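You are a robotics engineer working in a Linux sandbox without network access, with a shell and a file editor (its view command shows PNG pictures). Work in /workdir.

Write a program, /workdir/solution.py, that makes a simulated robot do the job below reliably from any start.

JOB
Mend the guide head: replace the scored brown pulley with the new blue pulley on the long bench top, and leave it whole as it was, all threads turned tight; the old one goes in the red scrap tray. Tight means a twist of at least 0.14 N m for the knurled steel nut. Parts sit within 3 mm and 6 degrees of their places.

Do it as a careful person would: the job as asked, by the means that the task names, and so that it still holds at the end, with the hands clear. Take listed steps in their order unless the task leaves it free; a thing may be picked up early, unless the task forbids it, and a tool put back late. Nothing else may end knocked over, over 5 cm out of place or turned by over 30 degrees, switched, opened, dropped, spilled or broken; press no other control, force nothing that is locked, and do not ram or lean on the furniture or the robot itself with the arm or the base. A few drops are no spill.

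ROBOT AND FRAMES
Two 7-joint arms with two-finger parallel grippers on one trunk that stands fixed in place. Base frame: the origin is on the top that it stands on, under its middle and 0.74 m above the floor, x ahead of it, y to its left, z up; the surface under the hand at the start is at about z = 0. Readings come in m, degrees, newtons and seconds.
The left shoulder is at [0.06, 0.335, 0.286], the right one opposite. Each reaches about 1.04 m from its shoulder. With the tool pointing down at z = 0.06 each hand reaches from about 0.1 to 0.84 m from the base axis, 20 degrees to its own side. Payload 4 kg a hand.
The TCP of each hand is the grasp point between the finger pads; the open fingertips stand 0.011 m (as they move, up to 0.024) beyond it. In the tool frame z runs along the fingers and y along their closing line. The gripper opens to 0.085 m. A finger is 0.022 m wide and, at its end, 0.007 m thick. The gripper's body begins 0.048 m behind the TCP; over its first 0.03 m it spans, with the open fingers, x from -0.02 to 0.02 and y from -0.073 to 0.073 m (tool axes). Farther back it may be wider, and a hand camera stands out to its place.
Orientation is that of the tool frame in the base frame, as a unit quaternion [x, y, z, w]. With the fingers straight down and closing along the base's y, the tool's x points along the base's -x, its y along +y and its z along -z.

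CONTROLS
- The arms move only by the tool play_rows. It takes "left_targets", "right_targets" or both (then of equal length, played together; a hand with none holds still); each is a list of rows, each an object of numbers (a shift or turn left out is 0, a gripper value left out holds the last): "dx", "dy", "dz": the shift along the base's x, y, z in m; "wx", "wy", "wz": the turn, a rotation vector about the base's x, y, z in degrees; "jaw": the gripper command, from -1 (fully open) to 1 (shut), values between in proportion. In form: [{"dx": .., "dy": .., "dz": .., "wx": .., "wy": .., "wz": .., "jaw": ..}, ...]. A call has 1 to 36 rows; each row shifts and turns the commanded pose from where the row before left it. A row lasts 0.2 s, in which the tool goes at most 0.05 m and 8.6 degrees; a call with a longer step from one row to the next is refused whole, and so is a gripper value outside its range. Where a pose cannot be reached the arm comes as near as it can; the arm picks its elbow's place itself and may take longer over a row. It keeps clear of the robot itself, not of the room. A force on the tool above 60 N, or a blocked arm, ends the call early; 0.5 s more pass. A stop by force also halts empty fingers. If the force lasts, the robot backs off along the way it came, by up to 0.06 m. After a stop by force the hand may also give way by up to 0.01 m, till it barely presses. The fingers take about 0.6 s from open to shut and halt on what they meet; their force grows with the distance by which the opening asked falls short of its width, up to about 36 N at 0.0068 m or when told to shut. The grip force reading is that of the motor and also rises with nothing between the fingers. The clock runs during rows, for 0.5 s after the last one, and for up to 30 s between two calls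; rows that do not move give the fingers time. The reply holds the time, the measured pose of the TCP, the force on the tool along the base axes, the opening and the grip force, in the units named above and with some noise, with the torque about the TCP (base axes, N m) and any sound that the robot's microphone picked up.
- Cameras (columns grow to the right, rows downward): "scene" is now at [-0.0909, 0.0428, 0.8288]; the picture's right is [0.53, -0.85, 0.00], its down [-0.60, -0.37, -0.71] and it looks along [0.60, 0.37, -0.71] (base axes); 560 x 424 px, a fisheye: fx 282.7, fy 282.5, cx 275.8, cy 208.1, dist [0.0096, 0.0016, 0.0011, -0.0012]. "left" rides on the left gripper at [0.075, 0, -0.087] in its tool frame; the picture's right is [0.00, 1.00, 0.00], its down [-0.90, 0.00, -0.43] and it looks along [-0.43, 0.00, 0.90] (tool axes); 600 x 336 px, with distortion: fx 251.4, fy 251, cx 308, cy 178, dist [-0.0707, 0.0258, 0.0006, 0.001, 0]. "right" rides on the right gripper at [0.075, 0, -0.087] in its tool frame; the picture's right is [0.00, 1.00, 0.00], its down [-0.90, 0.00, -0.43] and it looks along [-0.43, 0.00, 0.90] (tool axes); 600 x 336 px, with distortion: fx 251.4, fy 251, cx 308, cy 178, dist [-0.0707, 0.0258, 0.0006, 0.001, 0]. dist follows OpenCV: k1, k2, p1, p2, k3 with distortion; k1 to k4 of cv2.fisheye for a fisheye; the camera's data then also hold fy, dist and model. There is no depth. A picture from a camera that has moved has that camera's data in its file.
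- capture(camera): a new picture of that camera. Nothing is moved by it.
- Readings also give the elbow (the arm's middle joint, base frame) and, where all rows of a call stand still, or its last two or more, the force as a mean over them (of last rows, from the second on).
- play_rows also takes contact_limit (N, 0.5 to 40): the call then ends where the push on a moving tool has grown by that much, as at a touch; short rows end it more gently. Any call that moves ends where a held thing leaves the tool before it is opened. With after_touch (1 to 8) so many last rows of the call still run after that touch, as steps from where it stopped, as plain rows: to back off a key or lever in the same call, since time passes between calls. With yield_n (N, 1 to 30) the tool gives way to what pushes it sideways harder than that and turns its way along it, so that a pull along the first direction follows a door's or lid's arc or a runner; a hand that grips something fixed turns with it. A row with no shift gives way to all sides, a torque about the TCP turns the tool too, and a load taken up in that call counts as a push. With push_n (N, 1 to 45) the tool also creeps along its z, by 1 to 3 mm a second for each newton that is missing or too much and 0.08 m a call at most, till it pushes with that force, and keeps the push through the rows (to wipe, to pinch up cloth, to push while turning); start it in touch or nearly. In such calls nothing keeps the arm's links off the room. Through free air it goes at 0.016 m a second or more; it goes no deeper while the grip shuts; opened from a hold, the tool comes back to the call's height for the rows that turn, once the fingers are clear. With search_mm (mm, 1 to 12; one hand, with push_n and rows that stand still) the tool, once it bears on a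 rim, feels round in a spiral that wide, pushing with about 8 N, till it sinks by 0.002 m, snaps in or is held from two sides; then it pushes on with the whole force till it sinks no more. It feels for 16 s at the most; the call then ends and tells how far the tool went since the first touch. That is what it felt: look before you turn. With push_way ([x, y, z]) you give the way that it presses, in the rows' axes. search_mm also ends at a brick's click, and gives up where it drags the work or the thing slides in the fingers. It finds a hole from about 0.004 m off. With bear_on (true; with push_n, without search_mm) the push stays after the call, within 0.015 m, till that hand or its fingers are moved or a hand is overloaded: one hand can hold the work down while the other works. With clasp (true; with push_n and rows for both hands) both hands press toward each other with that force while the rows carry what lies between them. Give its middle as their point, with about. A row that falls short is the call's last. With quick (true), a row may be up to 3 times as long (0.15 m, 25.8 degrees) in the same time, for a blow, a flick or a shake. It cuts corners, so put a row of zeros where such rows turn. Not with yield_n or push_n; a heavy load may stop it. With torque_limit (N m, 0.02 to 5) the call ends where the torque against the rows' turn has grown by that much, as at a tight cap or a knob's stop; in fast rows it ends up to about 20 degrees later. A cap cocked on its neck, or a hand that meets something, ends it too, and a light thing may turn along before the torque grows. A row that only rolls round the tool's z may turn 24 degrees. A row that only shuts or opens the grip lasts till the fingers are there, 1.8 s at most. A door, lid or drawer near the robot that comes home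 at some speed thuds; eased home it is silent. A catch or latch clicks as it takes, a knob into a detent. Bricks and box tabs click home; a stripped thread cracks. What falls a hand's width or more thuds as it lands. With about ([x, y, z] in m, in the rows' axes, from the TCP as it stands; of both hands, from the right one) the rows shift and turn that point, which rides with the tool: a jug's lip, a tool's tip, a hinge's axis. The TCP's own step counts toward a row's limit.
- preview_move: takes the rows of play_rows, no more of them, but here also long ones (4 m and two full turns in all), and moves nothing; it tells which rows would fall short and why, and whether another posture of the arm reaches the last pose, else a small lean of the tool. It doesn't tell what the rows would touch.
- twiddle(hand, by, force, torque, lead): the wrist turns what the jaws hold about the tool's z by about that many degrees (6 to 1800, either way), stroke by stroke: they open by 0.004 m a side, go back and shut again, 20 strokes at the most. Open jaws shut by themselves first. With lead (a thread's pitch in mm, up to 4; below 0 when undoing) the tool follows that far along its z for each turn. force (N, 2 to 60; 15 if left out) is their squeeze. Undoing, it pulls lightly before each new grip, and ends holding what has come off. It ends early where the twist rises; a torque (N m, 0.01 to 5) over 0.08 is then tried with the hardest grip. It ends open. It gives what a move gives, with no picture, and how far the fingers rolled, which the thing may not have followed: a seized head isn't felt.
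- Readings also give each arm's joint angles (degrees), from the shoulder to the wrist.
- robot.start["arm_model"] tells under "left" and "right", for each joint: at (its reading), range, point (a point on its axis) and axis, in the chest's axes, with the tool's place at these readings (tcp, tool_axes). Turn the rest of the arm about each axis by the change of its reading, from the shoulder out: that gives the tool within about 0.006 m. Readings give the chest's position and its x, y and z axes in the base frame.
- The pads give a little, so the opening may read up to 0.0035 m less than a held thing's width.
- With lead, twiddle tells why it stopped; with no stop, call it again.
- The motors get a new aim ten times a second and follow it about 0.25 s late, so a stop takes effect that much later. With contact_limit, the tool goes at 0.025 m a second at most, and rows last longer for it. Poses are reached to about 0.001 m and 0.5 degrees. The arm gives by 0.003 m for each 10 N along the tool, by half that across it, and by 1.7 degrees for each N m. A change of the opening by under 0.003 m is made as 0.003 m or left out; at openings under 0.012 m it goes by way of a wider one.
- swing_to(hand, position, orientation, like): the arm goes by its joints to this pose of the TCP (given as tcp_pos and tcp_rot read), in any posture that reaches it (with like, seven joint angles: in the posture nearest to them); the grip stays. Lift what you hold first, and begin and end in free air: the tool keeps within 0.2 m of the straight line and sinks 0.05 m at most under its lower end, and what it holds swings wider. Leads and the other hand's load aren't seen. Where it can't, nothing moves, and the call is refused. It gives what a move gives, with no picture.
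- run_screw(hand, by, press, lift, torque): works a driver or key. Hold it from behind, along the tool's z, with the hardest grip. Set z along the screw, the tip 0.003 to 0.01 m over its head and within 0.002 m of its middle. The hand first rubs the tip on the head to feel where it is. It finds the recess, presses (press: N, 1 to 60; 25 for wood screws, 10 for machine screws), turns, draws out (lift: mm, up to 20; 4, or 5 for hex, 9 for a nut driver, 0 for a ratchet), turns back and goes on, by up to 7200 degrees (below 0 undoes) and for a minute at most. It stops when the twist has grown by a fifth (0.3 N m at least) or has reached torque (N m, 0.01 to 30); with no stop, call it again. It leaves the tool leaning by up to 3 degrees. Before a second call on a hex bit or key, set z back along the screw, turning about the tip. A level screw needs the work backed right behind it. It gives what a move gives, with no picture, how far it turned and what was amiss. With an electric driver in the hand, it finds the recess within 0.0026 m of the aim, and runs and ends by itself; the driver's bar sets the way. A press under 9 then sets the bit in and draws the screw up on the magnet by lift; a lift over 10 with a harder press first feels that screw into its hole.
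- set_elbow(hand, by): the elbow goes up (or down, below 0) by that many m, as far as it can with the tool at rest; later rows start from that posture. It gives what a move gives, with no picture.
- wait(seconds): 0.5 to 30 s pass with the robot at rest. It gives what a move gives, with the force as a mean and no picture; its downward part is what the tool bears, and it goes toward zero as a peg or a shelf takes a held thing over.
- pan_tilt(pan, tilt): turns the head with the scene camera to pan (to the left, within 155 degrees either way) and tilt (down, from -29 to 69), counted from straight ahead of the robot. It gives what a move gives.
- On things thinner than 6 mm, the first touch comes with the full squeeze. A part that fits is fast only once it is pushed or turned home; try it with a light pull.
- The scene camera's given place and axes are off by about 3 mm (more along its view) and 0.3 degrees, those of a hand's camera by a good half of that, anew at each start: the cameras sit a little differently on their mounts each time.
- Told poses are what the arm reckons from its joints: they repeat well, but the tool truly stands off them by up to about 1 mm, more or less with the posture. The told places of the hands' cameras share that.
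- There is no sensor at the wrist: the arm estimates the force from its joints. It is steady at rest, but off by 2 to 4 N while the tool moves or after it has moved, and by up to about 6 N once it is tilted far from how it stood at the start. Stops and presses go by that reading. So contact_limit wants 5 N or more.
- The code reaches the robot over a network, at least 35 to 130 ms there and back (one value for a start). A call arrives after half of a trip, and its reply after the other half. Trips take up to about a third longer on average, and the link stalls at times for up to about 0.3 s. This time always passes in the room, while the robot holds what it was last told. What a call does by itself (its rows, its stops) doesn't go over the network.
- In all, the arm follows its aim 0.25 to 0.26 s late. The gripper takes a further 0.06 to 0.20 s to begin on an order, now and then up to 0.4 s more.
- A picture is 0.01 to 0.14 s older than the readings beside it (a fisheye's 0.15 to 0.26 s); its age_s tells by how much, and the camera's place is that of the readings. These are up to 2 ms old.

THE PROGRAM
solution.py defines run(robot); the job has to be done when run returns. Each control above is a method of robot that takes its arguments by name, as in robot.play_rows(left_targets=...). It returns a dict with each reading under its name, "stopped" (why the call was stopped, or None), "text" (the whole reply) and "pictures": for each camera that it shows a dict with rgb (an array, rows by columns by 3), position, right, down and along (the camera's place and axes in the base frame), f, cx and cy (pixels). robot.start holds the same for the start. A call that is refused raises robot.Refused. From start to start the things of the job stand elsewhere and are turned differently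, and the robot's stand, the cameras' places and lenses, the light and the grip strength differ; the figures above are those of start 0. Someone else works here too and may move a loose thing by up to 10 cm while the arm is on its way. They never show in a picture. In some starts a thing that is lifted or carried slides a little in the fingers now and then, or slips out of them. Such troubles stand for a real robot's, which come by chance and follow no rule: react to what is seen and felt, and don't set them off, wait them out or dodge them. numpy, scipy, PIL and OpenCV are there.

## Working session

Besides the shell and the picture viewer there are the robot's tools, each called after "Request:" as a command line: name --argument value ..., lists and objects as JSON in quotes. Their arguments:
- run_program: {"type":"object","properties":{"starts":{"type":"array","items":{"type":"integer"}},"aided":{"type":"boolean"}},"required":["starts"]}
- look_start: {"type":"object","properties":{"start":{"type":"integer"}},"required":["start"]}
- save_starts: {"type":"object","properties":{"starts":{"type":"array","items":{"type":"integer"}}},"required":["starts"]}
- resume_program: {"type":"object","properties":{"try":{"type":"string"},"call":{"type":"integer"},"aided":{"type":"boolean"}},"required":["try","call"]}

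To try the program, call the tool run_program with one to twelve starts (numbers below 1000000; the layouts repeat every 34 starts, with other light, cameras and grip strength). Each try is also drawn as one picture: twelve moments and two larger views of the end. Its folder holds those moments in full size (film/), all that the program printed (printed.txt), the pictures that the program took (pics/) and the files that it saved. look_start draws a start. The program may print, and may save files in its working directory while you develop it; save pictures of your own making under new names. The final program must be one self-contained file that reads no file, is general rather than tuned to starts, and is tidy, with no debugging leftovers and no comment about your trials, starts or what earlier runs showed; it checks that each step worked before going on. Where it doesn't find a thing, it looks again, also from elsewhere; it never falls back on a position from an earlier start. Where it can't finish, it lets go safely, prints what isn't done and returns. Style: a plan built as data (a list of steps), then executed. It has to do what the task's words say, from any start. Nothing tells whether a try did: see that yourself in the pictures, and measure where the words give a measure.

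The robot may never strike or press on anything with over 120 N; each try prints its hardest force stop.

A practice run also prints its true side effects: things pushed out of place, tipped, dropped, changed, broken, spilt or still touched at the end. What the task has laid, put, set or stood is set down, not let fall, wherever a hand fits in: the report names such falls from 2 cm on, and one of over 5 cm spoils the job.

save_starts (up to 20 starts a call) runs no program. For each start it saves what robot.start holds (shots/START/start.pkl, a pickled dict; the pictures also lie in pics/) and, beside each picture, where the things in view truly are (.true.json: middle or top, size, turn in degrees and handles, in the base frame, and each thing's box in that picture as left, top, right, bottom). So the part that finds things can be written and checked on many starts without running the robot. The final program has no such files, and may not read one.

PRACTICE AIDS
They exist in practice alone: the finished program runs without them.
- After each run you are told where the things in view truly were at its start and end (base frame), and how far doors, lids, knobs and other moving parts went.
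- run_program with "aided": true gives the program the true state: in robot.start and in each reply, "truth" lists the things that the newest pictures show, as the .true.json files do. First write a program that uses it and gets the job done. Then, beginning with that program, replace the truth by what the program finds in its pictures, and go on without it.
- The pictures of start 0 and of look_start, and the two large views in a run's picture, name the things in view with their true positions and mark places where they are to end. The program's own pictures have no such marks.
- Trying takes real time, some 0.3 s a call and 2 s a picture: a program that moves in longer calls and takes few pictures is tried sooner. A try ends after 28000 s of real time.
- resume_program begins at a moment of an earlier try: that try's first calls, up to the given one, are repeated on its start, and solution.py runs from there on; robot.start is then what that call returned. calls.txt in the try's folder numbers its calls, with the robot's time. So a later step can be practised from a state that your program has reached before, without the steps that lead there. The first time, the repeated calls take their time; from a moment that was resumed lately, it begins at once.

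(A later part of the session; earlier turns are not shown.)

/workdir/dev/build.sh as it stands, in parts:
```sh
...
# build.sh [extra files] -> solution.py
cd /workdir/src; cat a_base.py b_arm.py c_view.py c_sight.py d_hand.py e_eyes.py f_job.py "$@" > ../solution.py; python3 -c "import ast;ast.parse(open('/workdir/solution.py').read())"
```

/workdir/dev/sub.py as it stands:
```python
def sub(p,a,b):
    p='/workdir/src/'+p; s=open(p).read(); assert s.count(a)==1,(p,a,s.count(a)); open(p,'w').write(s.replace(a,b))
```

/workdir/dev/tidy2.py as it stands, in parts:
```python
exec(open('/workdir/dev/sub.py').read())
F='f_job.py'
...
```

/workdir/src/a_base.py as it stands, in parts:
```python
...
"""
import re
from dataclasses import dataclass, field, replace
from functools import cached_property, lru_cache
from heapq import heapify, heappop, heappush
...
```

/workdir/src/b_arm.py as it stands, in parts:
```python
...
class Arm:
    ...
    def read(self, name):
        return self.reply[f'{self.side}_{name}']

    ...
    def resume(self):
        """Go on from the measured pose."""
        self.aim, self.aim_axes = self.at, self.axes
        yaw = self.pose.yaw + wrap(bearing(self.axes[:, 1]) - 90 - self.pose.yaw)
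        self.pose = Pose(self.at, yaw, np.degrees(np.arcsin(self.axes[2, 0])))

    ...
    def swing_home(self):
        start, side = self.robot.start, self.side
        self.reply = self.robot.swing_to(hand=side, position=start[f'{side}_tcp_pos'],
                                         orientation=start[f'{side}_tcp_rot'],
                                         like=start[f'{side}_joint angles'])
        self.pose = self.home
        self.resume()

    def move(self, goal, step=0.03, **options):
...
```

```bash
cd /workdir; grep -vE 'PIC' runs/032_start157/log.txt | sed -n 17,25p | cut -c1-190; grep -n swing runs/032_start157/calls.txt; grep -A24 'STEP fit new pulley' runs/032_start157/log.txt | grep -v PIC | cut -c1-190;  awk '{printf "%s:%s:%s ", $1, $2, substr($4,1,4)} END{print ""}' runs/031_start157/calls.txt | tr ' ' '\n' | sed -n 235,290p | tr '\n' ' '
```

```text
 V find_leaflet  -> S[0.5426, 0.1088, 0.0] L0.460 yaw-143.6 cpu0.0
 V find_tray  -> S[0.5435, 0.502, 0.0] L0.130 yaw45.0 cpu0.5
   33 t41.4 n33 [0.3156, 0.1806, 0.2193] y14.6 l-4.4 F [-0.2, 1.2, 0.0] Tz -0.03 w 0.0851 0.0 j [-35, 21, -85, 120, 29, 59, 100] el 0.6819 sag0.02   
   34 t48.4 n32 [0.0633, 0.215, 0.1289] y42.4 l-23.8 F [0.1, -0.6, 0.5] Tz 0.17 w 0.0851 0.0 j [-42, -14, -145, 143, 8, 46, 29] el 0.693 sag0.00   
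   35 t51.2 n11 [-0.0076, 0.2307, 0.0785] y14.6 l-30.1 F [-1.3, -0.7, 0.1] Tz 0.02 w 0.0851 0.1 j [-16, -31, -151, 140, 0, 39, 30] el 0.6459 sag0.01   
   37 t54.5 n13 [-0.0072, 0.2299, 0.331] y14.7 l-29.8 F [-1.0, -1.0, 0.8] Tz 0.03 w 0.0851 0.1 j [-5, 5, -150, 114, 12, 99, 18] el 0.7049 sag0.00   
   38 t64.9 n0 [0.4147, 0.6133, 0.3134] y-0.3 l0.0 F [-0.5, 0.7, -0.4] Tz 0.11 w 0.0851 0.1 j [-24, 20, 21, 81, -7, 80, -134] el 0.6791 sag0.00 swing_to {'hand': 'left', 'position': [0.4141,
   40 t72.3 n33 [0.0982, 0.1452, 0.3132] y-199.3 l-35.4 F [1.4, 2.7, 1.1] Tz 0.31 w 0.0851 0.1 j [18, 7, -35, 110, -15, 94, -32] el 0.7042 sag0.00   
   41 t75.7 n13 [0.0654, 0.2051, 0.0704] y-224.7 l-40.0 F [0.2, 1.3, -0.2] Tz 0.12 w 0.0851 0.1 j [38, 43, -32, 133, 8, 47, -32] el 0.5961 sag0.02   
38:38 64.9 s swing_to
STEP fit new pulley
   219 t516.2 n33 [0.1963, 0.3733, 0.2008] y-197.7 l-1.6 F [-0.5, 0.2, -0.3] Tz -0.09 w 0.064 0.0 j [-41, -15, -19, 140, -4, 56, 43] el 0.6912 sag0.00   
   220 t523.2 n32 [-0.023, 0.2219, 0.1681] y-239.2 l-21.8 F [0.6, 0.6, 0.5] Tz 0.22 w 0.064 0.0 j [-14, -27, -83, 139, -30, 72, 12] el 0.658 sag0.05   
   221 t528.7 n24 [0.024, 0.2354, 0.0954] y14.8 l-40.2 F [-1.1, -1.8, 0.0] Tz 0.17 w 0.064 0.0 j [4, -45, -122, 138, -15, 50, 55] el 0.5779 sag0.06   
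 H reach_for <new pulley loose [0.0327, 0.2382, 0.009] t0> -> G([0.024, 0.2358, 0.0261] y-345 l-40) w0.050 rest-40 tilt0.0 True cpu0.5
 E check <new pulley loose [0.0325, 0.2382, 0.009] t0> -> True cpu0.1
  TRUE new pulley err mm [0.5, 0.2, -0.0] tilt 0 est 0
   223 t529.9 n2 [0.0243, 0.2351, 0.066] y14.8 l-40.0 F [-0.8, -1.7, 0.5] Tz 0.26 w 0.064 0.1 j [0, -50, -127, 139, -20, 45, 58] el 0.5551 sag0.06   
   224 t532.1 n8 [0.0241, 0.2359, 0.0263] y14.9 l-39.9 F [-0.8, -2.3, 0.8] Tz 0.22 w 0.064 0.0 j [-4, -56, -134, 139, -27, 38, 60] el 0.52 sag0.06  {'contact_limit': 8} 
   225 t533.8 n1 [0.0241, 0.2357, 0.0264] y14.9 l-39.7 F [-0.7, -2.5, 0.8] Tz 0.22 w 0.0496 40.6 j [-4, -56, -134, 139, -27, 38, 60] el 0.52 sag0.06   
 H close_on <new pulley loose [0.0325, 0.2382, 0.009] t0> G([0.0238, 0.2359, 0.0261] y-345 l-40) w0.050 rest-40 tilt0.0 True -> None cpu0.0
   226 t535.6 n6 [0.0241, 0.2358, 0.0662] y14.9 l-39.7 F [-1.1, -2.2, 1.6] Tz 0.18 w 0.0496 40.8 j [0, -49, -127, 139, -20, 44, 58] el 0.5561 sag0.06   
   228 t553.8 n32 [0.1736, 0.176, 0.1499] y43.4 l-10.3 F [0.0, 0.5, -1.0] Tz 0.01 w 0.0496 41.2 j [1, 14, -76, 139, 31, 47, 36] el 0.6961 sag0.01   
   229 t556.6 n11 [0.1952, 0.1119, 0.0661] y-239.9 l-39.8 F [0.6, 0.1, 0.8] Tz 0.16 w 0.0496 40.5 j [40, 50, -29, 104, 18, 72, -20] el 0.556 sag0.02   
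 H approach  -> ([0.1949, 0.112, 0.0262] y-240 l-40) cpu10.3
   230 t558.3 n3 [0.1945, 0.1119, 0.0408] y-239.9 l-40.1 F [0.7, 0.5, 1.0] Tz 0.14 w 0.0496 40.6 j [41, 54, -28, 104, 19, 69, -20] el 0.538 sag0.02  {'contact_limit': 8} 
   231 t560.3 n7 [0.1943, 0.1123, 0.0266] y-240.1 l-40.1 F [0.7, 0.8, 1.9] Tz 0.25 w 0.0496 40.9 j [42, 55, -27, 104, 20, 68, -20] el 0.5279 sag0.02  {'contact_limit': 5} ["stopped in row 7 
 H lower_to ([0.1949, 0.112, 0.0262] y-240 l-40) -> 0.0004 cpu0.0
   232 t562.3 n6 [0.1945, 0.1119, 0.0971] y-240.0 l-39.9 F [1.5, 0.5, 1.2] Tz 0.07 w 0.0636 0.0 j [40, 47, -30, 104, 16, 76, -19] el 0.5772 sag0.02   
   234 t566.2 n16 [0.1908, 0.1204, 0.0952] y-149.9 l-5.1 F [-0.1, 1.7, 0.6] Tz 0.15 w 0.0636 0.0 j [44, 17, -9, 139, -6, 25, -77] el 0.6891 sag-0.00   
 H reach_for <new pulley loose [0.1898, 0.1201, 0.009] t0> -> G([0.1909, 0.1207, 0.0249] y-150 l-5) w0.050 rest-5 tilt0.0 True cpu0.0
 E check <new pulley loose [0.1896, 0.1196, 0.009] t0> -> True cpu0.1
  TRUE new pulley err mm [-0.4, -0.4, 0.0] tilt 0 est 0
235:553.4:play 236:555.0:play 237:557.1:play 238:559.1:play 239:559.2:prev 240:562.0:play 241:562.8:play 242:565.2:play 243:566.9:play 244:569.1:play 245:569.3:prev 246:572.2:play 247:572.3:capt 248:574.1:play 249:578.0:play 250:580.0:play 251:580.6:prev 252:587.9:play 253:594.9:play 254:600.2:play 255:602.5:set_ 256:602.7:capt 257:603.7:play 258:606.1:play 259:607.8:play 260:609.4:play 261:618.0:prev 262:625.0:play 263:627.6:play 264:629.2:play 265:631.2:play 266:633.3:play 267:636.3:play 268:637.6:set_ 269:638.4:play 270:649.2:swin 271:649.3:prev 272:656.5:play 273:657.5:play 274:657.6:capt 275:658.7:play 276:661.1:play 277:662.8:play 278:664.4:play 279:664.5:prev 280:667.7:play 281:673.4:play 282:675.5:play 283:675.7:capt 284:676.2:prev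 285:679.0:play 286:679.1:capt 287:680.1:play 288:682.3:play 289:683.3:play 290:685.1:play 
```

```bash
cd /workdir; cat > dev/tidy3.py <<'EOF'
exec(open('/workdir/dev/sub.py').read())
sub('b_arm.py', """        start, side = self.robot.start, self.side
        self.reply = self.robot.swing_to(hand=side, position=start[f'{side}_tcp_pos'],
                                         orientation=start[f'{side}_tcp_rot'],
                                         like=start[f'{side}_joint angles'])
        self.pose = self.home
        self.resume()
""", '''        """Go back to the first posture, unless the robot finds no way there from here."""
        start, side = self.robot.start, self.side
        with suppress(self.robot.Refused):
            self.reply = self.robot.swing_to(hand=side, position=start[f'{side}_tcp_pos'],
                                             orientation=start[f'{side}_tcp_rot'],
                                             like=start[f'{side}_joint angles'])
            self.pose = self.home
        self.resume()
''')
sub('a_base.py', "import re\nfrom dataclasses", "import re\nfrom contextlib import suppress\nfrom dataclasses")
EOF
python3 dev/tidy3.py; dev/build.sh z_debug.py; python3 -c "import solution"
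```

```text
(no output)
```

Request:
run_program --starts '[160,161,162,163,164,165,166,167,168,169,170,171]' --aided true

```text
start 160: the program ran to its end; ended at 728 s after 349 calls; force stops 0; side effects: none; picture: runs/033_start160/film.png
truly, at the start (base frame, m): blue pulley middle [0.414, 0.429, 0.039], turned -135.0 degrees; blue pulley middle [0.477, 0.346, 0.009], turned -26.0 degrees; brass spacer middle [0.368, 0.382, 0.054], turned -135.0 degrees; blue pulley middle [0.321, 0.335, 0.039], turned -135.0 degrees; brass spacer middle [0.321, 0.335, 0.054], turned -135.0 degrees; black bridge bar middle [0.368, 0.382, 0.065], turned -135.0 degrees; knurled steel nut middle [0.414, 0.429, 0.078], turned -135.0 degrees; knurled steel nut middle [0.321, 0.335, 0.078], turned -135.0 degrees; yellow axle cap middle [0.368, 0.382, 0.077], turned -135.0 degrees; scored brown pulley middle [0.368, 0.382, 0.039], turned -135.0 degrees; head scrap top [0.58, 0.537, 0.004], turned -135.0 degrees; red scrap tray middle [0.58, 0.537, 0.018], turned -135.0 degrees; leaflet middle [0.565, 0.164, 0.133], turned -137.0 degrees
truly, at the end (base frame, m): blue pulley middle [0.414, 0.429, 0.039], turned -135.0 degrees; blue pulley middle [0.368, 0.382, 0.039], turned -27.0 degrees; blue pulley middle [0.321, 0.335, 0.039], turned -135.0 degrees; brass spacer middle [0.321, 0.335, 0.054], turned -135.0 degrees; black bridge bar middle [0.368, 0.382, 0.065], turned -135.0 degrees; knurled steel nut middle [0.414, 0.429, 0.078], turned -54.0 degrees; knurled steel nut middle [0.321, 0.335, 0.078], turned -48.0 degrees; yellow axle cap middle [0.368, 0.382, 0.077], turned -135.0 degrees; scored brown pulley middle [0.58, 0.538, 0.013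], turned -75.0 degrees; head scrap top [0.58, 0.537, 0.004], turned -135.0 degrees; leaflet middle [0.565, 0.164, 0.133], turned -137.0 degrees; red scrap tray middle [0.58, 0.537, 0.018], turned -135.0 degrees
The guide head is mended.

start 161: the program ran to its end; ended at 727 s after 364 calls; force stops 0; side effects: none; picture: runs/033_start161/film.png
truly, at the start (base frame, m): blue pulley middle [0.379, 0.393, 0.039], turned -135.0 degrees; blue pulley middle [0.244, 0.369, 0.009], turned -174.0 degrees; blue pulley middle [0.286, 0.3, 0.039], turned -135.0 degrees; brass spacer middle [0.286, 0.3, 0.054], turned -135.0 degrees; black bridge bar middle [0.332, 0.346, 0.065], turned -135.0 degrees; knurled steel nut middle [0.379, 0.393, 0.078], turned -135.0 degrees; knurled steel nut middle [0.286, 0.3, 0.078], turned -135.0 degrees; yellow axle cap middle [0.332, 0.346, 0.077], turned -135.0 degrees; scored brown pulley middle [0.332, 0.346, 0.039], turned -135.0 degrees; head scrap top [0.544, 0.502, 0.004], turned -135.0 degrees; leaflet middle [0.464, 0.132, 0.133], turned -124.0 degrees; red scrap tray middle [0.544, 0.502, 0.018], turned -135.0 degrees
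truly, at the end (base frame, m): blue pulley middle [0.379, 0.393, 0.039], turned -135.0 degrees; blue pulley middle [0.333, 0.346, 0.039], turned -99.0 degrees; blue pulley middle [0.286, 0.3, 0.039], turned -135.0 degrees; black bridge bar middle [0.332, 0.346, 0.065], turned -135.0 degrees; knurled steel nut middle [0.379, 0.393, 0.078], turned -66.0 degrees; knurled steel nut middle [0.286, 0.3, 0.078], turned -56.0 degrees; yellow axle cap middle [0.332, 0.346, 0.077], turned -135.0 degrees; scored brown pulley middle [0.543, 0.502, 0.013], turned 165.0 degrees; head scrap top [0.544, 0.502, 0.004], turned -135.0 degrees; leaflet middle [0.464, 0.132, 0.133], turned -124.0 degrees; red scrap tray middle [0.544, 0.502, 0.018], turned -135.0 degrees
The guide head is mended.

start 162: the program ran to its end; ended at 722 s after 348 calls; force stops 0; side effects: none; picture: runs/033_start162/film.png
truly, at the start (base frame, m): blue pulley middle [0.379, 0.393, 0.039], turned -135.0 degrees; brass spacer middle [0.379, 0.393, 0.054], turned -135.0 degrees; blue pulley middle [0.301, 0.433, 0.009], turned -76.0 degrees; brass spacer middle [0.332, 0.346, 0.054], turned -135.0 degrees; blue pulley middle [0.286, 0.3, 0.039], turned -135.0 degrees; brass spacer middle [0.286, 0.3, 0.054], turned -135.0 degrees; black bridge bar middle [0.332, 0.346, 0.065], turned -135.0 degrees; knurled steel nut middle [0.379, 0.393, 0.078], turned -135.0 degrees; knurled steel nut middle [0.286, 0.3, 0.078], turned -135.0 degrees; yellow axle cap middle [0.332, 0.346, 0.077], turned -135.0 degrees; scored brown pulley middle [0.332, 0.346, 0.039], turned -135.0 degrees; head scrap top [0.544, 0.502, 0.004], turned -135.0 degrees; leaflet middle [0.436, 0.108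, 0.133], turned -127.0 degrees; red scrap tray middle [0.544, 0.502, 0.018], turned -135.0 degrees
truly, at the end (base frame, m): blue pulley middle [0.379, 0.393, 0.039], turned -135.0 degrees; blue pulley middle [0.333, 0.346, 0.039], turned -17.0 degrees; blue pulley middle [0.286, 0.3, 0.039], turned -135.0 degrees; brass spacer middle [0.286, 0.3, 0.054], turned -135.0 degrees; black bridge bar middle [0.333, 0.347, 0.065], turned -135.0 degrees; knurled steel nut middle [0.379, 0.393, 0.078], turned -34.0 degrees; knurled steel nut middle [0.286, 0.3, 0.078], turned -43.0 degrees; yellow axle cap middle [0.332, 0.346, 0.077], turned -137.0 degrees; scored brown pulley middle [0.544, 0.503, 0.013], turned 165.0 degrees; head scrap top [0.544, 0.502, 0.004], turned -135.0 degrees; leaflet middle [0.436, 0.108, 0.133], turned -127.0 degrees; red scrap tray middle [0.544, 0.502, 0.018], turned -135.0 degrees
The guide head is mended.

start 163: the program ran to its end; ended at 808 s after 397 calls; force stops 0; side effects: none; picture: runs/033_start163/film.png
truly, at the start (base frame, m): blue pulley middle [0.379, 0.464, 0.039], turned -135.0 degrees; brass spacer middle [0.332, 0.417, 0.054], turned -135.0 degrees; blue pulley middle [0.286, 0.371, 0.039], turned -135.0 degrees; brass spacer middle [0.286, 0.371, 0.054], turned -135.0 degrees; black bridge bar middle [0.332, 0.417, 0.065], turned -135.0 degrees; knurled steel nut middle [0.379, 0.464, 0.078], turned -135.0 degrees; knurled steel nut middle [0.286, 0.371, 0.078], turned -135.0 degrees; yellow axle cap middle [0.332, 0.417, 0.077], turned -135.0 degrees; scored brown pulley middle [0.332, 0.417, 0.039], turned -135.0 degrees; head scrap top [0.544, 0.573, 0.004], turned -135.0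 degrees; red scrap tray middle [0.544, 0.573, 0.018], turned -135.0 degrees; leaflet middle [0.578, 0.27, 0.133], turned -129.0 degrees
truly, at the end (base frame, m): blue pulley middle [0.379, 0.464, 0.039], turned -135.0 degrees; blue pulley middle [0.333, 0.417, 0.039], turned -143.0 degrees; blue pulley middle [0.286, 0.371, 0.039], turned -135.0 degrees; brass spacer middle [0.286, 0.371, 0.054], turned -135.0 degrees; black bridge bar middle [0.332, 0.418, 0.065], turned -135.0 degrees; knurled steel nut middle [0.379, 0.464, 0.078], turned -42.0 degrees; knurled steel nut middle [0.286, 0.371, 0.078], turned -53.0 degrees; yellow axle cap middle [0.332, 0.417, 0.077], turned 101.0 degrees; scored brown pulley middle [0.542, 0.57, 0.013], turned 165.0 degrees; head scrap top [0.544, 0.573, 0.004], turned -135.0 degrees; leaflet middle [0.578, 0.27, 0.133], turned -129.0 degrees; red scrap tray middle [0.544, 0.573, 0.018], turned -135.0 degrees
the fingers did not find the cap
The guide head is mended.

start 164: the program ran to its end; ended at 830 s after 416 calls; force stops 0; side effects: none; picture: runs/033_start164/film.png
truly, at the start (base frame, m): blue pulley middle [0.379, 0.393, 0.039], turned -135.0 degrees; blue pulley middle [0.179, 0.244, 0.009], turned -20.0 degrees; blue pulley middle [0.286, 0.3, 0.039], turned -135.0 degrees; brass spacer middle [0.286, 0.3, 0.054], turned -135.0 degrees; black bridge bar middle [0.332, 0.346, 0.065], turned -135.0 degrees; knurled steel nut middle [0.379, 0.393, 0.078], turned -135.0 degrees; knurled steel nut middle [0.286, 0.3, 0.078], turned -135.0 degrees; yellow axle cap middle [0.332, 0.346, 0.077], turned -135.0 degrees; scored brown pulley middle [0.332, 0.346, 0.039], turned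 -135.0 degrees; head scrap top [0.544, 0.502, 0.004], turned -135.0 degrees; leaflet middle [0.575, 0.248, 0.133], turned -143.0 degrees; red scrap tray middle [0.544, 0.502, 0.018], turned -135.0 degrees
truly, at the end (base frame, m): blue pulley middle [0.379, 0.393, 0.039], turned -135.0 degrees; blue pulley middle [0.333, 0.347, 0.039], turned 26.0 degrees; blue pulley middle [0.286, 0.3, 0.039], turned -135.0 degrees; brass spacer middle [0.286, 0.3, 0.054], turned -135.0 degrees; black bridge bar middle [0.333, 0.347, 0.065], turned -135.0 degrees; knurled steel nut middle [0.379, 0.393, 0.078], turned -77.0 degrees; knurled steel nut middle [0.286, 0.3, 0.078], turned -51.0 degrees; yellow axle cap middle [0.332, 0.346, 0.077], turned -135.0 degrees; scored brown pulley middle [0.544, 0.503, 0.013], turned -74.0 degrees; head scrap top [0.544, 0.502, 0.004], turned -135.0 degrees; leaflet middle [0.575, 0.248, 0.133], turned -143.0 degrees; red scrap tray middle [0.544, 0.502, 0.018], turned -135.0 degrees
the far nut slipped out of the fingers
the spacer slipped out of the fingers
The guide head is mended.

start 165: the program ran to its end; ended at 761 s after 376 calls; force stops 0; side effects: none; picture: runs/033_start165/film.png
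truly, at the start (base frame, m): blue pulley middle [0.379, 0.393, 0.039], turned -135.0 degrees; blue pulley middle [0.279, 0.193, 0.009], turned -71.0 degrees; blue pulley middle [0.286, 0.3, 0.039], turned -135.0 degrees; black bridge bar middle [0.332, 0.346, 0.065], turned -135.0 degrees; knurled steel nut middle [0.379, 0.393, 0.078], turned -135.0 degrees; knurled steel nut middle [0.286, 0.3, 0.078], turned -135.0 degrees; yellow axle cap middle [0.332, 0.346, 0.077], turned -135.0 degrees; scored brown pulley middle [0.332, 0.346, 0.039], turned -135.0 degrees; head scrap top [0.544, 0.502, 0.004], turned -135.0 degrees; leaflet middle [0.441, 0.113, 0.133], turned -133.0 degrees; red scrap tray middle [0.544, 0.502, 0.018], turned -135.0 degrees
truly, at the end (base frame, m): blue pulley middle [0.379, 0.393, 0.039], turned -135.0 degrees; blue pulley middle [0.332, 0.346, 0.039], turned -120.0 degrees; blue pulley middle [0.286, 0.3, 0.039], turned -135.0 degrees; brass spacer middle [0.286, 0.3, 0.054], turned -135.0 degrees; black bridge bar middle [0.333, 0.347, 0.065], turned -135.0 degrees; knurled steel nut middle [0.379, 0.393, 0.078], turned -50.0 degrees; knurled steel nut middle [0.286, 0.3, 0.078], turned -54.0 degrees; yellow axle cap middle [0.332, 0.346, 0.077], turned -135.0 degrees; scored brown pulley middle [0.545, 0.502, 0.013], turned -75.0 degrees; head scrap top [0.544, 0.502, 0.004], turned -135.0 degrees; leaflet middle [0.441, 0.113, 0.133], turned -133.0 degrees; red scrap tray middle [0.544, 0.502, 0.018], turned -135.0 degrees
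the fingers did not find the new pulley
The guide head is mended.

start 166: the program ran to its end; ended at 728 s after 363 calls; force stops 0; side effects: none; picture: runs/033_start166/film.png
truly, at the start (base frame, m): blue pulley middle [0.379, 0.393, 0.039], turned -135.0 degrees; blue pulley middle [0.181, 0.328, 0.009], turned 155.0 degrees; blue pulley middle [0.286, 0.3, 0.039], turned -135.0 degrees; brass spacer middle [0.286, 0.3, 0.054], turned -135.0 degrees; black bridge bar middle [0.332, 0.346, 0.065], turned -135.0 degrees; knurled steel nut middle [0.379, 0.393, 0.078], turned -135.0 degrees; knurled steel nut middle [0.286, 0.3, 0.078], turned -135.0 degrees; yellow axle cap middle [0.332, 0.346, 0.077], turned -135.0 degrees; scored brown pulley middle [0.332, 0.346, 0.039], turned -135.0 degrees; head scrap top [0.544, 0.502, 0.004], turned -135.0 degrees; leaflet middle [0.481, 0.156, 0.133], turned -133.0 degrees; red scrap tray middle [0.544, 0.502, 0.018], turned -135.0 degrees
truly, at the end (base frame, m): blue pulley middle [0.379, 0.393, 0.039], turned -135.0 degrees; blue pulley middle [0.332, 0.347, 0.039], turned -115.0 degrees; blue pulley middle [0.286, 0.3, 0.039], turned -135.0 degrees; brass spacer middle [0.286, 0.3, 0.054], turned -135.0 degrees; black bridge bar middle [0.332, 0.346, 0.065], turned -135.0 degrees; knurled steel nut middle [0.379, 0.393, 0.078], turned -55.0 degrees; knurled steel nut middle [0.286, 0.3, 0.078], turned -55.0 degrees; yellow axle cap middle [0.332, 0.346, 0.077], turned -135.0 degrees; scored brown pulley middle [0.546, 0.503, 0.013], turned 165.0 degrees; head scrap top [0.544, 0.502, 0.004], turned -135.0 degrees; leaflet middle [0.481, 0.156, 0.133], turned -133.0 degrees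; red scrap tray middle [0.544, 0.502, 0.018], turned -135.0 degrees
The guide head is mended.

start 167: the program ran to its end; ended at 785 s after 374 calls; force stops 0; side effects: none; picture: runs/033_start167/film.png
truly, at the start (base frame, m): blue pulley middle [0.379, 0.393, 0.039], turned -135.0 degrees; blue pulley middle [0.372, 0.253, 0.009], turned -157.0 degrees; blue pulley middle [0.286, 0.3, 0.039], turned -135.0 degrees; black bridge bar middle [0.332, 0.346, 0.065], turned -135.0 degrees; knurled steel nut middle [0.379, 0.393, 0.078], turned -135.0 degrees; knurled steel nut middle [0.286, 0.3, 0.078], turned -135.0 degrees; yellow axle cap middle [0.332, 0.346, 0.077], turned -135.0 degrees; scored brown pulley middle [0.332, 0.346, 0.039], turned -135.0 degrees; head scrap top [0.544, 0.502, 0.004], turned -135.0 degrees; leaflet middle [0.539, 0.129, 0.133], turned -137.0 degrees; red scrap tray middle [0.544, 0.502, 0.018], turned -135.0 degrees
truly, at the end (base frame, m): blue pulley middle [0.379, 0.393, 0.039], turned -135.0 degrees; blue pulley middle [0.333, 0.347, 0.039], turned -142.0 degrees; blue pulley middle [0.286, 0.3, 0.039], turned -135.0 degrees; brass spacer middle [0.286, 0.3, 0.054], turned -135.0 degrees; black bridge bar middle [0.333, 0.347, 0.065], turned -135.0 degrees; knurled steel nut middle [0.379, 0.393, 0.078], turned -49.0 degrees; knurled steel nut middle [0.286, 0.3, 0.078], turned -54.0 degrees; yellow axle cap middle [0.332, 0.346, 0.077], turned -165.0 degrees; scored brown pulley middle [0.544, 0.502, 0.013], turned -75.0 degrees; head scrap top [0.544, 0.502, 0.004], turned -135.0 degrees; leaflet middle [0.539, 0.129, 0.133], turned -137.0 degrees; red scrap tray middle [0.544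, 0.502, 0.018], turned -135.0 degrees
the fingers did not find the cap
The guide head is mended.

start 168: the program ran to its end; ended at 797 s after 397 calls; force stops 0; side effects: none; picture: runs/033_start168/film.png
truly, at the start (base frame, m): blue pulley middle [0.379, 0.393, 0.039], turned -135.0 degrees; blue pulley middle [0.221, 0.221, 0.009], turned 157.0 degrees; blue pulley middle [0.286, 0.3, 0.039], turned -135.0 degrees; brass spacer middle [0.286, 0.3, 0.054], turned -135.0 degrees; black bridge bar middle [0.332, 0.346, 0.065], turned -135.0 degrees; knurled steel nut middle [0.379, 0.393, 0.078], turned -135.0 degrees; knurled steel nut middle [0.286, 0.3, 0.078], turned -135.0 degrees; yellow axle cap middle [0.332, 0.346, 0.077], turned -135.0 degrees; scored brown pulley middle [0.332, 0.346, 0.039], turned -135.0 degrees; head scrap top [0.544, 0.502, 0.004], turned -135.0 degrees; leaflet middle [0.448, 0.102, 0.133], turned -117.0 degrees; red scrap tray middle [0.544, 0.502, 0.018], turned -135.0 degrees
truly, at the end (base frame, m): blue pulley middle [0.379, 0.393, 0.039], turned -135.0 degrees; blue pulley middle [0.332, 0.346, 0.039], turned -63.0 degrees; blue pulley middle [0.286, 0.3, 0.039], turned -135.0 degrees; black bridge bar middle [0.333, 0.346, 0.065], turned -135.0 degrees; knurled steel nut middle [0.379, 0.393, 0.078], turned -58.0 degrees; knurled steel nut middle [0.286, 0.3, 0.078], turned -57.0 degrees; yellow axle cap middle [0.332, 0.346, 0.077], turned -136.0 degrees; scored brown pulley middle [0.543, 0.503, 0.013], turned 165.0 degrees; head scrap top [0.544, 0.502, 0.004], turned -135.0 degrees; leaflet middle [0.448, 0.102, 0.133], turned -117.0 degrees; red scrap tray middle [0.544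, 0.502, 0.018], turned -135.0 degrees
the new pulley slipped out of the fingers
The guide head is mended.

start 169: the program ran to its end; ended at 919 s after 460 calls; force stops 0; side effects: none; picture: runs/033_start169/film.png
truly, at the start (base frame, m): blue pulley middle [0.414, 0.429, 0.039], turned -135.0 degrees; blue pulley middle [0.196, 0.418, 0.009], turned -31.0 degrees; blue pulley middle [0.321, 0.335, 0.039], turned -135.0 degrees; brass spacer middle [0.321, 0.335, 0.054], turned -135.0 degrees; black bridge bar middle [0.368, 0.382, 0.065], turned -135.0 degrees; knurled steel nut middle [0.414, 0.429, 0.078], turned -135.0 degrees; knurled steel nut middle [0.321, 0.335, 0.078], turned -135.0 degrees; yellow axle cap middle [0.368, 0.382, 0.077], turned -135.0 degrees; scored brown pulley middle [0.368, 0.382, 0.039], turned -135.0 degrees; head scrap top [0.58, 0.537, 0.004], turned -135.0 degrees; leaflet middle [0.48, 0.084, 0.133], turned -123.0 degrees; red scrap tray middle [0.58, 0.537, 0.018], turned -135.0 degrees
truly, at the end (base frame, m): blue pulley middle [0.414, 0.429, 0.039], turned -135.0 degrees; blue pulley middle [0.368, 0.382, 0.039], turned -38.0 degrees; blue pulley middle [0.321, 0.335, 0.039], turned -135.0 degrees; brass spacer middle [0.321, 0.335, 0.054], turned -135.0 degrees; black bridge bar middle [0.368, 0.382, 0.065], turned -135.0 degrees; knurled steel nut middle [0.414, 0.429, 0.078], turned -37.0 degrees; knurled steel nut middle [0.321, 0.335, 0.078], turned 67.0 degrees; yellow axle cap middle [0.368, 0.382, 0.077], turned -135.0 degrees; scored brown pulley middle [0.577, 0.538, 0.013], turned -75.0 degrees; head scrap top [0.58, 0.537, 0.004], turned -135.0 degrees; leaflet middle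 [0.48, 0.084, 0.133], turned -123.0 degrees; red scrap tray middle [0.58, 0.537, 0.018], turned -135.0 degrees
the near nut slipped out of the fingers
the fingers did not find the far nut
The guide head is mended.

start 170: the program ran to its end; ended at 755 s after 355 calls; force stops 0; side effects: none; picture: runs/033_start170/film.png
truly, at the start (base frame, m): blue pulley middle [0.379, 0.393, 0.039], turned -135.0 degrees; blue pulley middle [0.369, 0.272, 0.009], turned 59.0 degrees; blue pulley middle [0.286, 0.3, 0.039], turned -135.0 degrees; black bridge bar middle [0.332, 0.346, 0.065], turned -135.0 degrees; knurled steel nut middle [0.379, 0.393, 0.078], turned -135.0 degrees; knurled steel nut middle [0.286, 0.3, 0.078], turned -135.0 degrees; yellow axle cap middle [0.332, 0.346, 0.077], turned -135.0 degrees; scored brown pulley middle [0.332, 0.346, 0.039], turned -135.0 degrees; head scrap top [0.544, 0.502, 0.004], turned -135.0 degrees; leaflet middle [0.55, 0.148, 0.133], turned -131.0 degrees; red scrap tray middle [0.544, 0.502, 0.018], turned -135.0 degrees
truly, at the end (base frame, m): blue pulley middle [0.379, 0.393, 0.039], turned -135.0 degrees; blue pulley middle [0.333, 0.347, 0.039], turned -16.0 degrees; blue pulley middle [0.286, 0.3, 0.039], turned -135.0 degrees; brass spacer middle [0.286, 0.3, 0.054], turned -135.0 degrees; black bridge bar middle [0.333, 0.346, 0.065], turned -135.0 degrees; knurled steel nut middle [0.379, 0.393, 0.078], turned -48.0 degrees; knurled steel nut middle [0.286, 0.3, 0.078], turned -48.0 degrees; yellow axle cap middle [0.332, 0.346, 0.077], turned -134.0 degrees; scored brown pulley middle [0.546, 0.502, 0.013], turned -75.0 degrees; head scrap top [0.544, 0.502, 0.004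], turned -135.0 degrees; leaflet middle [0.55, 0.148, 0.133], turned -131.0 degrees; red scrap tray middle [0.544, 0.502, 0.018], turned -135.0 degrees
The guide head is mended.

start 171: the program ran to its end; ended at 841 s after 415 calls; force stops 0; side effects: none; picture: runs/033_start171/film.png
truly, at the start (base frame, m): blue pulley middle [0.379, 0.393, 0.039], turned -135.0 degrees; brass spacer middle [0.379, 0.393, 0.054], turned -135.0 degrees; blue pulley middle [0.178, 0.313, 0.009], turned 118.0 degrees; brass spacer middle [0.332, 0.346, 0.054], turned -135.0 degrees; blue pulley middle [0.286, 0.3, 0.039], turned -135.0 degrees; brass spacer middle [0.286, 0.3, 0.054], turned -135.0 degrees; black bridge bar middle [0.332, 0.346, 0.065], turned -135.0 degrees; knurled steel nut middle [0.379, 0.393, 0.078], turned -135.0 degrees; knurled steel nut middle [0.286, 0.3, 0.078], turned -135.0 degrees; yellow axle cap middle [0.332, 0.346, 0.077], turned -135.0 degrees; scored brown pulley middle [0.332, 0.346, 0.039], turned -135.0 degrees; head scrap top [0.544, 0.502, 0.004], turned -135.0 degrees; red scrap tray middle [0.544, 0.502, 0.018], turned -135.0 degrees; leaflet middle [0.55, 0.167, 0.133], turned -123.0 degrees
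truly, at the end (base frame, m): blue pulley middle [0.379, 0.393, 0.039], turned -135.0 degrees; blue pulley middle [0.333, 0.346, 0.039], turned -157.0 degrees; blue pulley middle [0.286, 0.3, 0.039], turned -135.0 degrees; brass spacer middle [0.285, 0.3, 0.054], turned -135.0 degrees; black bridge bar middle [0.333, 0.346, 0.065], turned -135.0 degrees; knurled steel nut middle [0.379, 0.393, 0.078], turned -55.0 degrees; knurled steel nut middle [0.286, 0.3, 0.078], turned -55.0 degrees; yellow axle cap middle [0.332, 0.346, 0.077], turned -136.0 degrees; scored brown pulley middle [0.545, 0.503, 0.013], turned 165.0 degrees; head scrap top [0.544, 0.502, 0.004], turned -135.0 degrees; leaflet middle [0.55, 0.167, 0.133], turned -123.0 degrees; red scrap tray middle [0.544, 0.502, 0.018], turned -135.0 degrees
the bridge slipped out of the fingers
the new pulley slipped out of the fingers
The guide head is mended.
```

```bash
cd /workdir; for s in 163 165 167 169; do echo == $s; grep -B9 -A25 'TROUBLE close_on' runs/033_start$s/log.txt | grep -E 'E check|TRUE|TROUBLE|E search|reach_for' | head -7 | cut -c1-150; done; echo == 154;  grep -B9 -A25 'TROUBLE close_on' runs/032_start154/log.txt | grep -E 'E check|TRUE|TROUBLE|E search|reach_for|stopped' | head -7 | cut -c1-150
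```

```text
== 163
 H reach_for <cap loose [0.3885, 0.3606, 0.0075] t0> -> G([0.3885, 0.3606, 0.027] y-195 l0) w0.018 rest0 tilt0.0 True cpu0.0
 E check <cap loose [0.3885, 0.3609, 0.0075] t0> -> True cpu0.1
  TRUE cap err mm [-0.5, -0.1, -0.5] tilt 0 est 0
TROUBLE close_on the fingers did not find the cap
 E search <cap loose [0.3407, 0.3227, 0.0075] t0> -> None cpu2.8
  TRUE cap err mm [-0.3, -0.3, -0.5] tilt 0 est 0
 H reach_for <cap loose [0.3407, 0.3227, 0.0075] t0> -> G([0.3407, 0.3227, 0.027] y-75 l0) w0.018 rest-0 tilt0.0 True cpu0.0
== 165
 H reach_for <new pulley loose [0.2785, 0.1929, 0.0093] t0> -> G([0.2785, 0.1929, 0.0243] y-105 l0) w0.050 rest-0 tilt0.0 True cpu0.0
 E check <new pulley loose [0.2784, 0.1928, 0.0093] t0> -> True cpu0.1
  TRUE new pulley err mm [-0.6, -0.2, 0.3] tilt 0 est 0
TROUBLE close_on the fingers did not find the new pulley
 E search <new pulley loose [0.3491, 0.239, 0.0093] t0> -> None cpu5.2
  TRUE new pulley err mm [0.1, 0.0, 0.3] tilt 0 est 0
 H reach_for <new pulley loose [0.3491, 0.239, 0.0093] t0> -> G([0.3491, 0.239, 0.0243] y-90 l0) w0.050 rest-0 tilt0.0 True cpu0.0
== 167
 H reach_for <cap loose [0.417, 0.3179, 0.0075] t0> -> G([0.417, 0.3179, 0.027] y-75 l0) w0.018 rest0 tilt0.0 True cpu0.0
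 E check <cap loose [0.4179, 0.3178, 0.0075] t0> -> True cpu0.1
  TRUE cap err mm [0.9, -0.2, -0.5] tilt 0 est 0
TROUBLE close_on the fingers did not find the cap
 E search <cap loose [0.3629, 0.2821, 0.007] t0> -> None cpu3.1
  TRUE cap err mm [-0.1, 0.1, -1.0] tilt 0 est 0
 H reach_for <cap loose [0.3629, 0.2821, 0.007] t0> -> G([0.3629, 0.2821, 0.0265] y-45 l0) w0.018 rest-0 tilt0.0 True cpu0.0
== 169
 H reach_for <far nut loose [0.3112, 0.4663, 0.009] t0> -> G([0.3112, 0.4663, 0.029] y-135 l0) w0.024 rest0 tilt0.0 True cpu0.0
 E check <far nut loose [0.3108, 0.4656, 0.009] t0> -> True cpu0.0
  TRUE far nut err mm [-0.2, -0.4, 0.0] tilt 0 est 0
TROUBLE close_on the fingers did not find the far nut
 E search <far nut loose [0.365, 0.5188, 0.009] t0> -> None cpu6.6
  TRUE far nut err mm [0.0, -0.2, 0.0] tilt 0 est 0
 H reach_for <far nut loose [0.365, 0.5188, 0.009] t0> -> G([0.365, 0.5188, 0.029] y-135 l0) w0.024 rest0 tilt0.0 True cpu0.0
== 154
  TRUE spacer err mm [-0.3, -0.5, 0.0] tilt 0 est 0
 H reach_for <bridge loose [0.3116, 0.6217, 0.0045] t0> -> G([0.3116, 0.6217, 0.0255] y-165 l0) w0.024 rest0 tilt0.0 True cpu0.0
 E check <bridge loose [0.3117, 0.6219, 0.0045] t0> -> True cpu0.1
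  TRUE bridge err mm [-0.3, -0.1, -0.5] tilt 0 est 0
   224 t520.4 n8 [0.312, 0.6222, 0.0318] y-165.2 l-0.4 F [0.8, 0.8, 1.5] Tz 0.01 w 0.0376 0.1 j [-41, 37, 11, 118, -14, 27, 48] el 0.6228 sag0.00  {'c
TROUBLE close_on the fingers met something above the bridge
 E search <bridge loose [0.2531, 0.5812, 0.0047] t0> -> None cpu25.8
```

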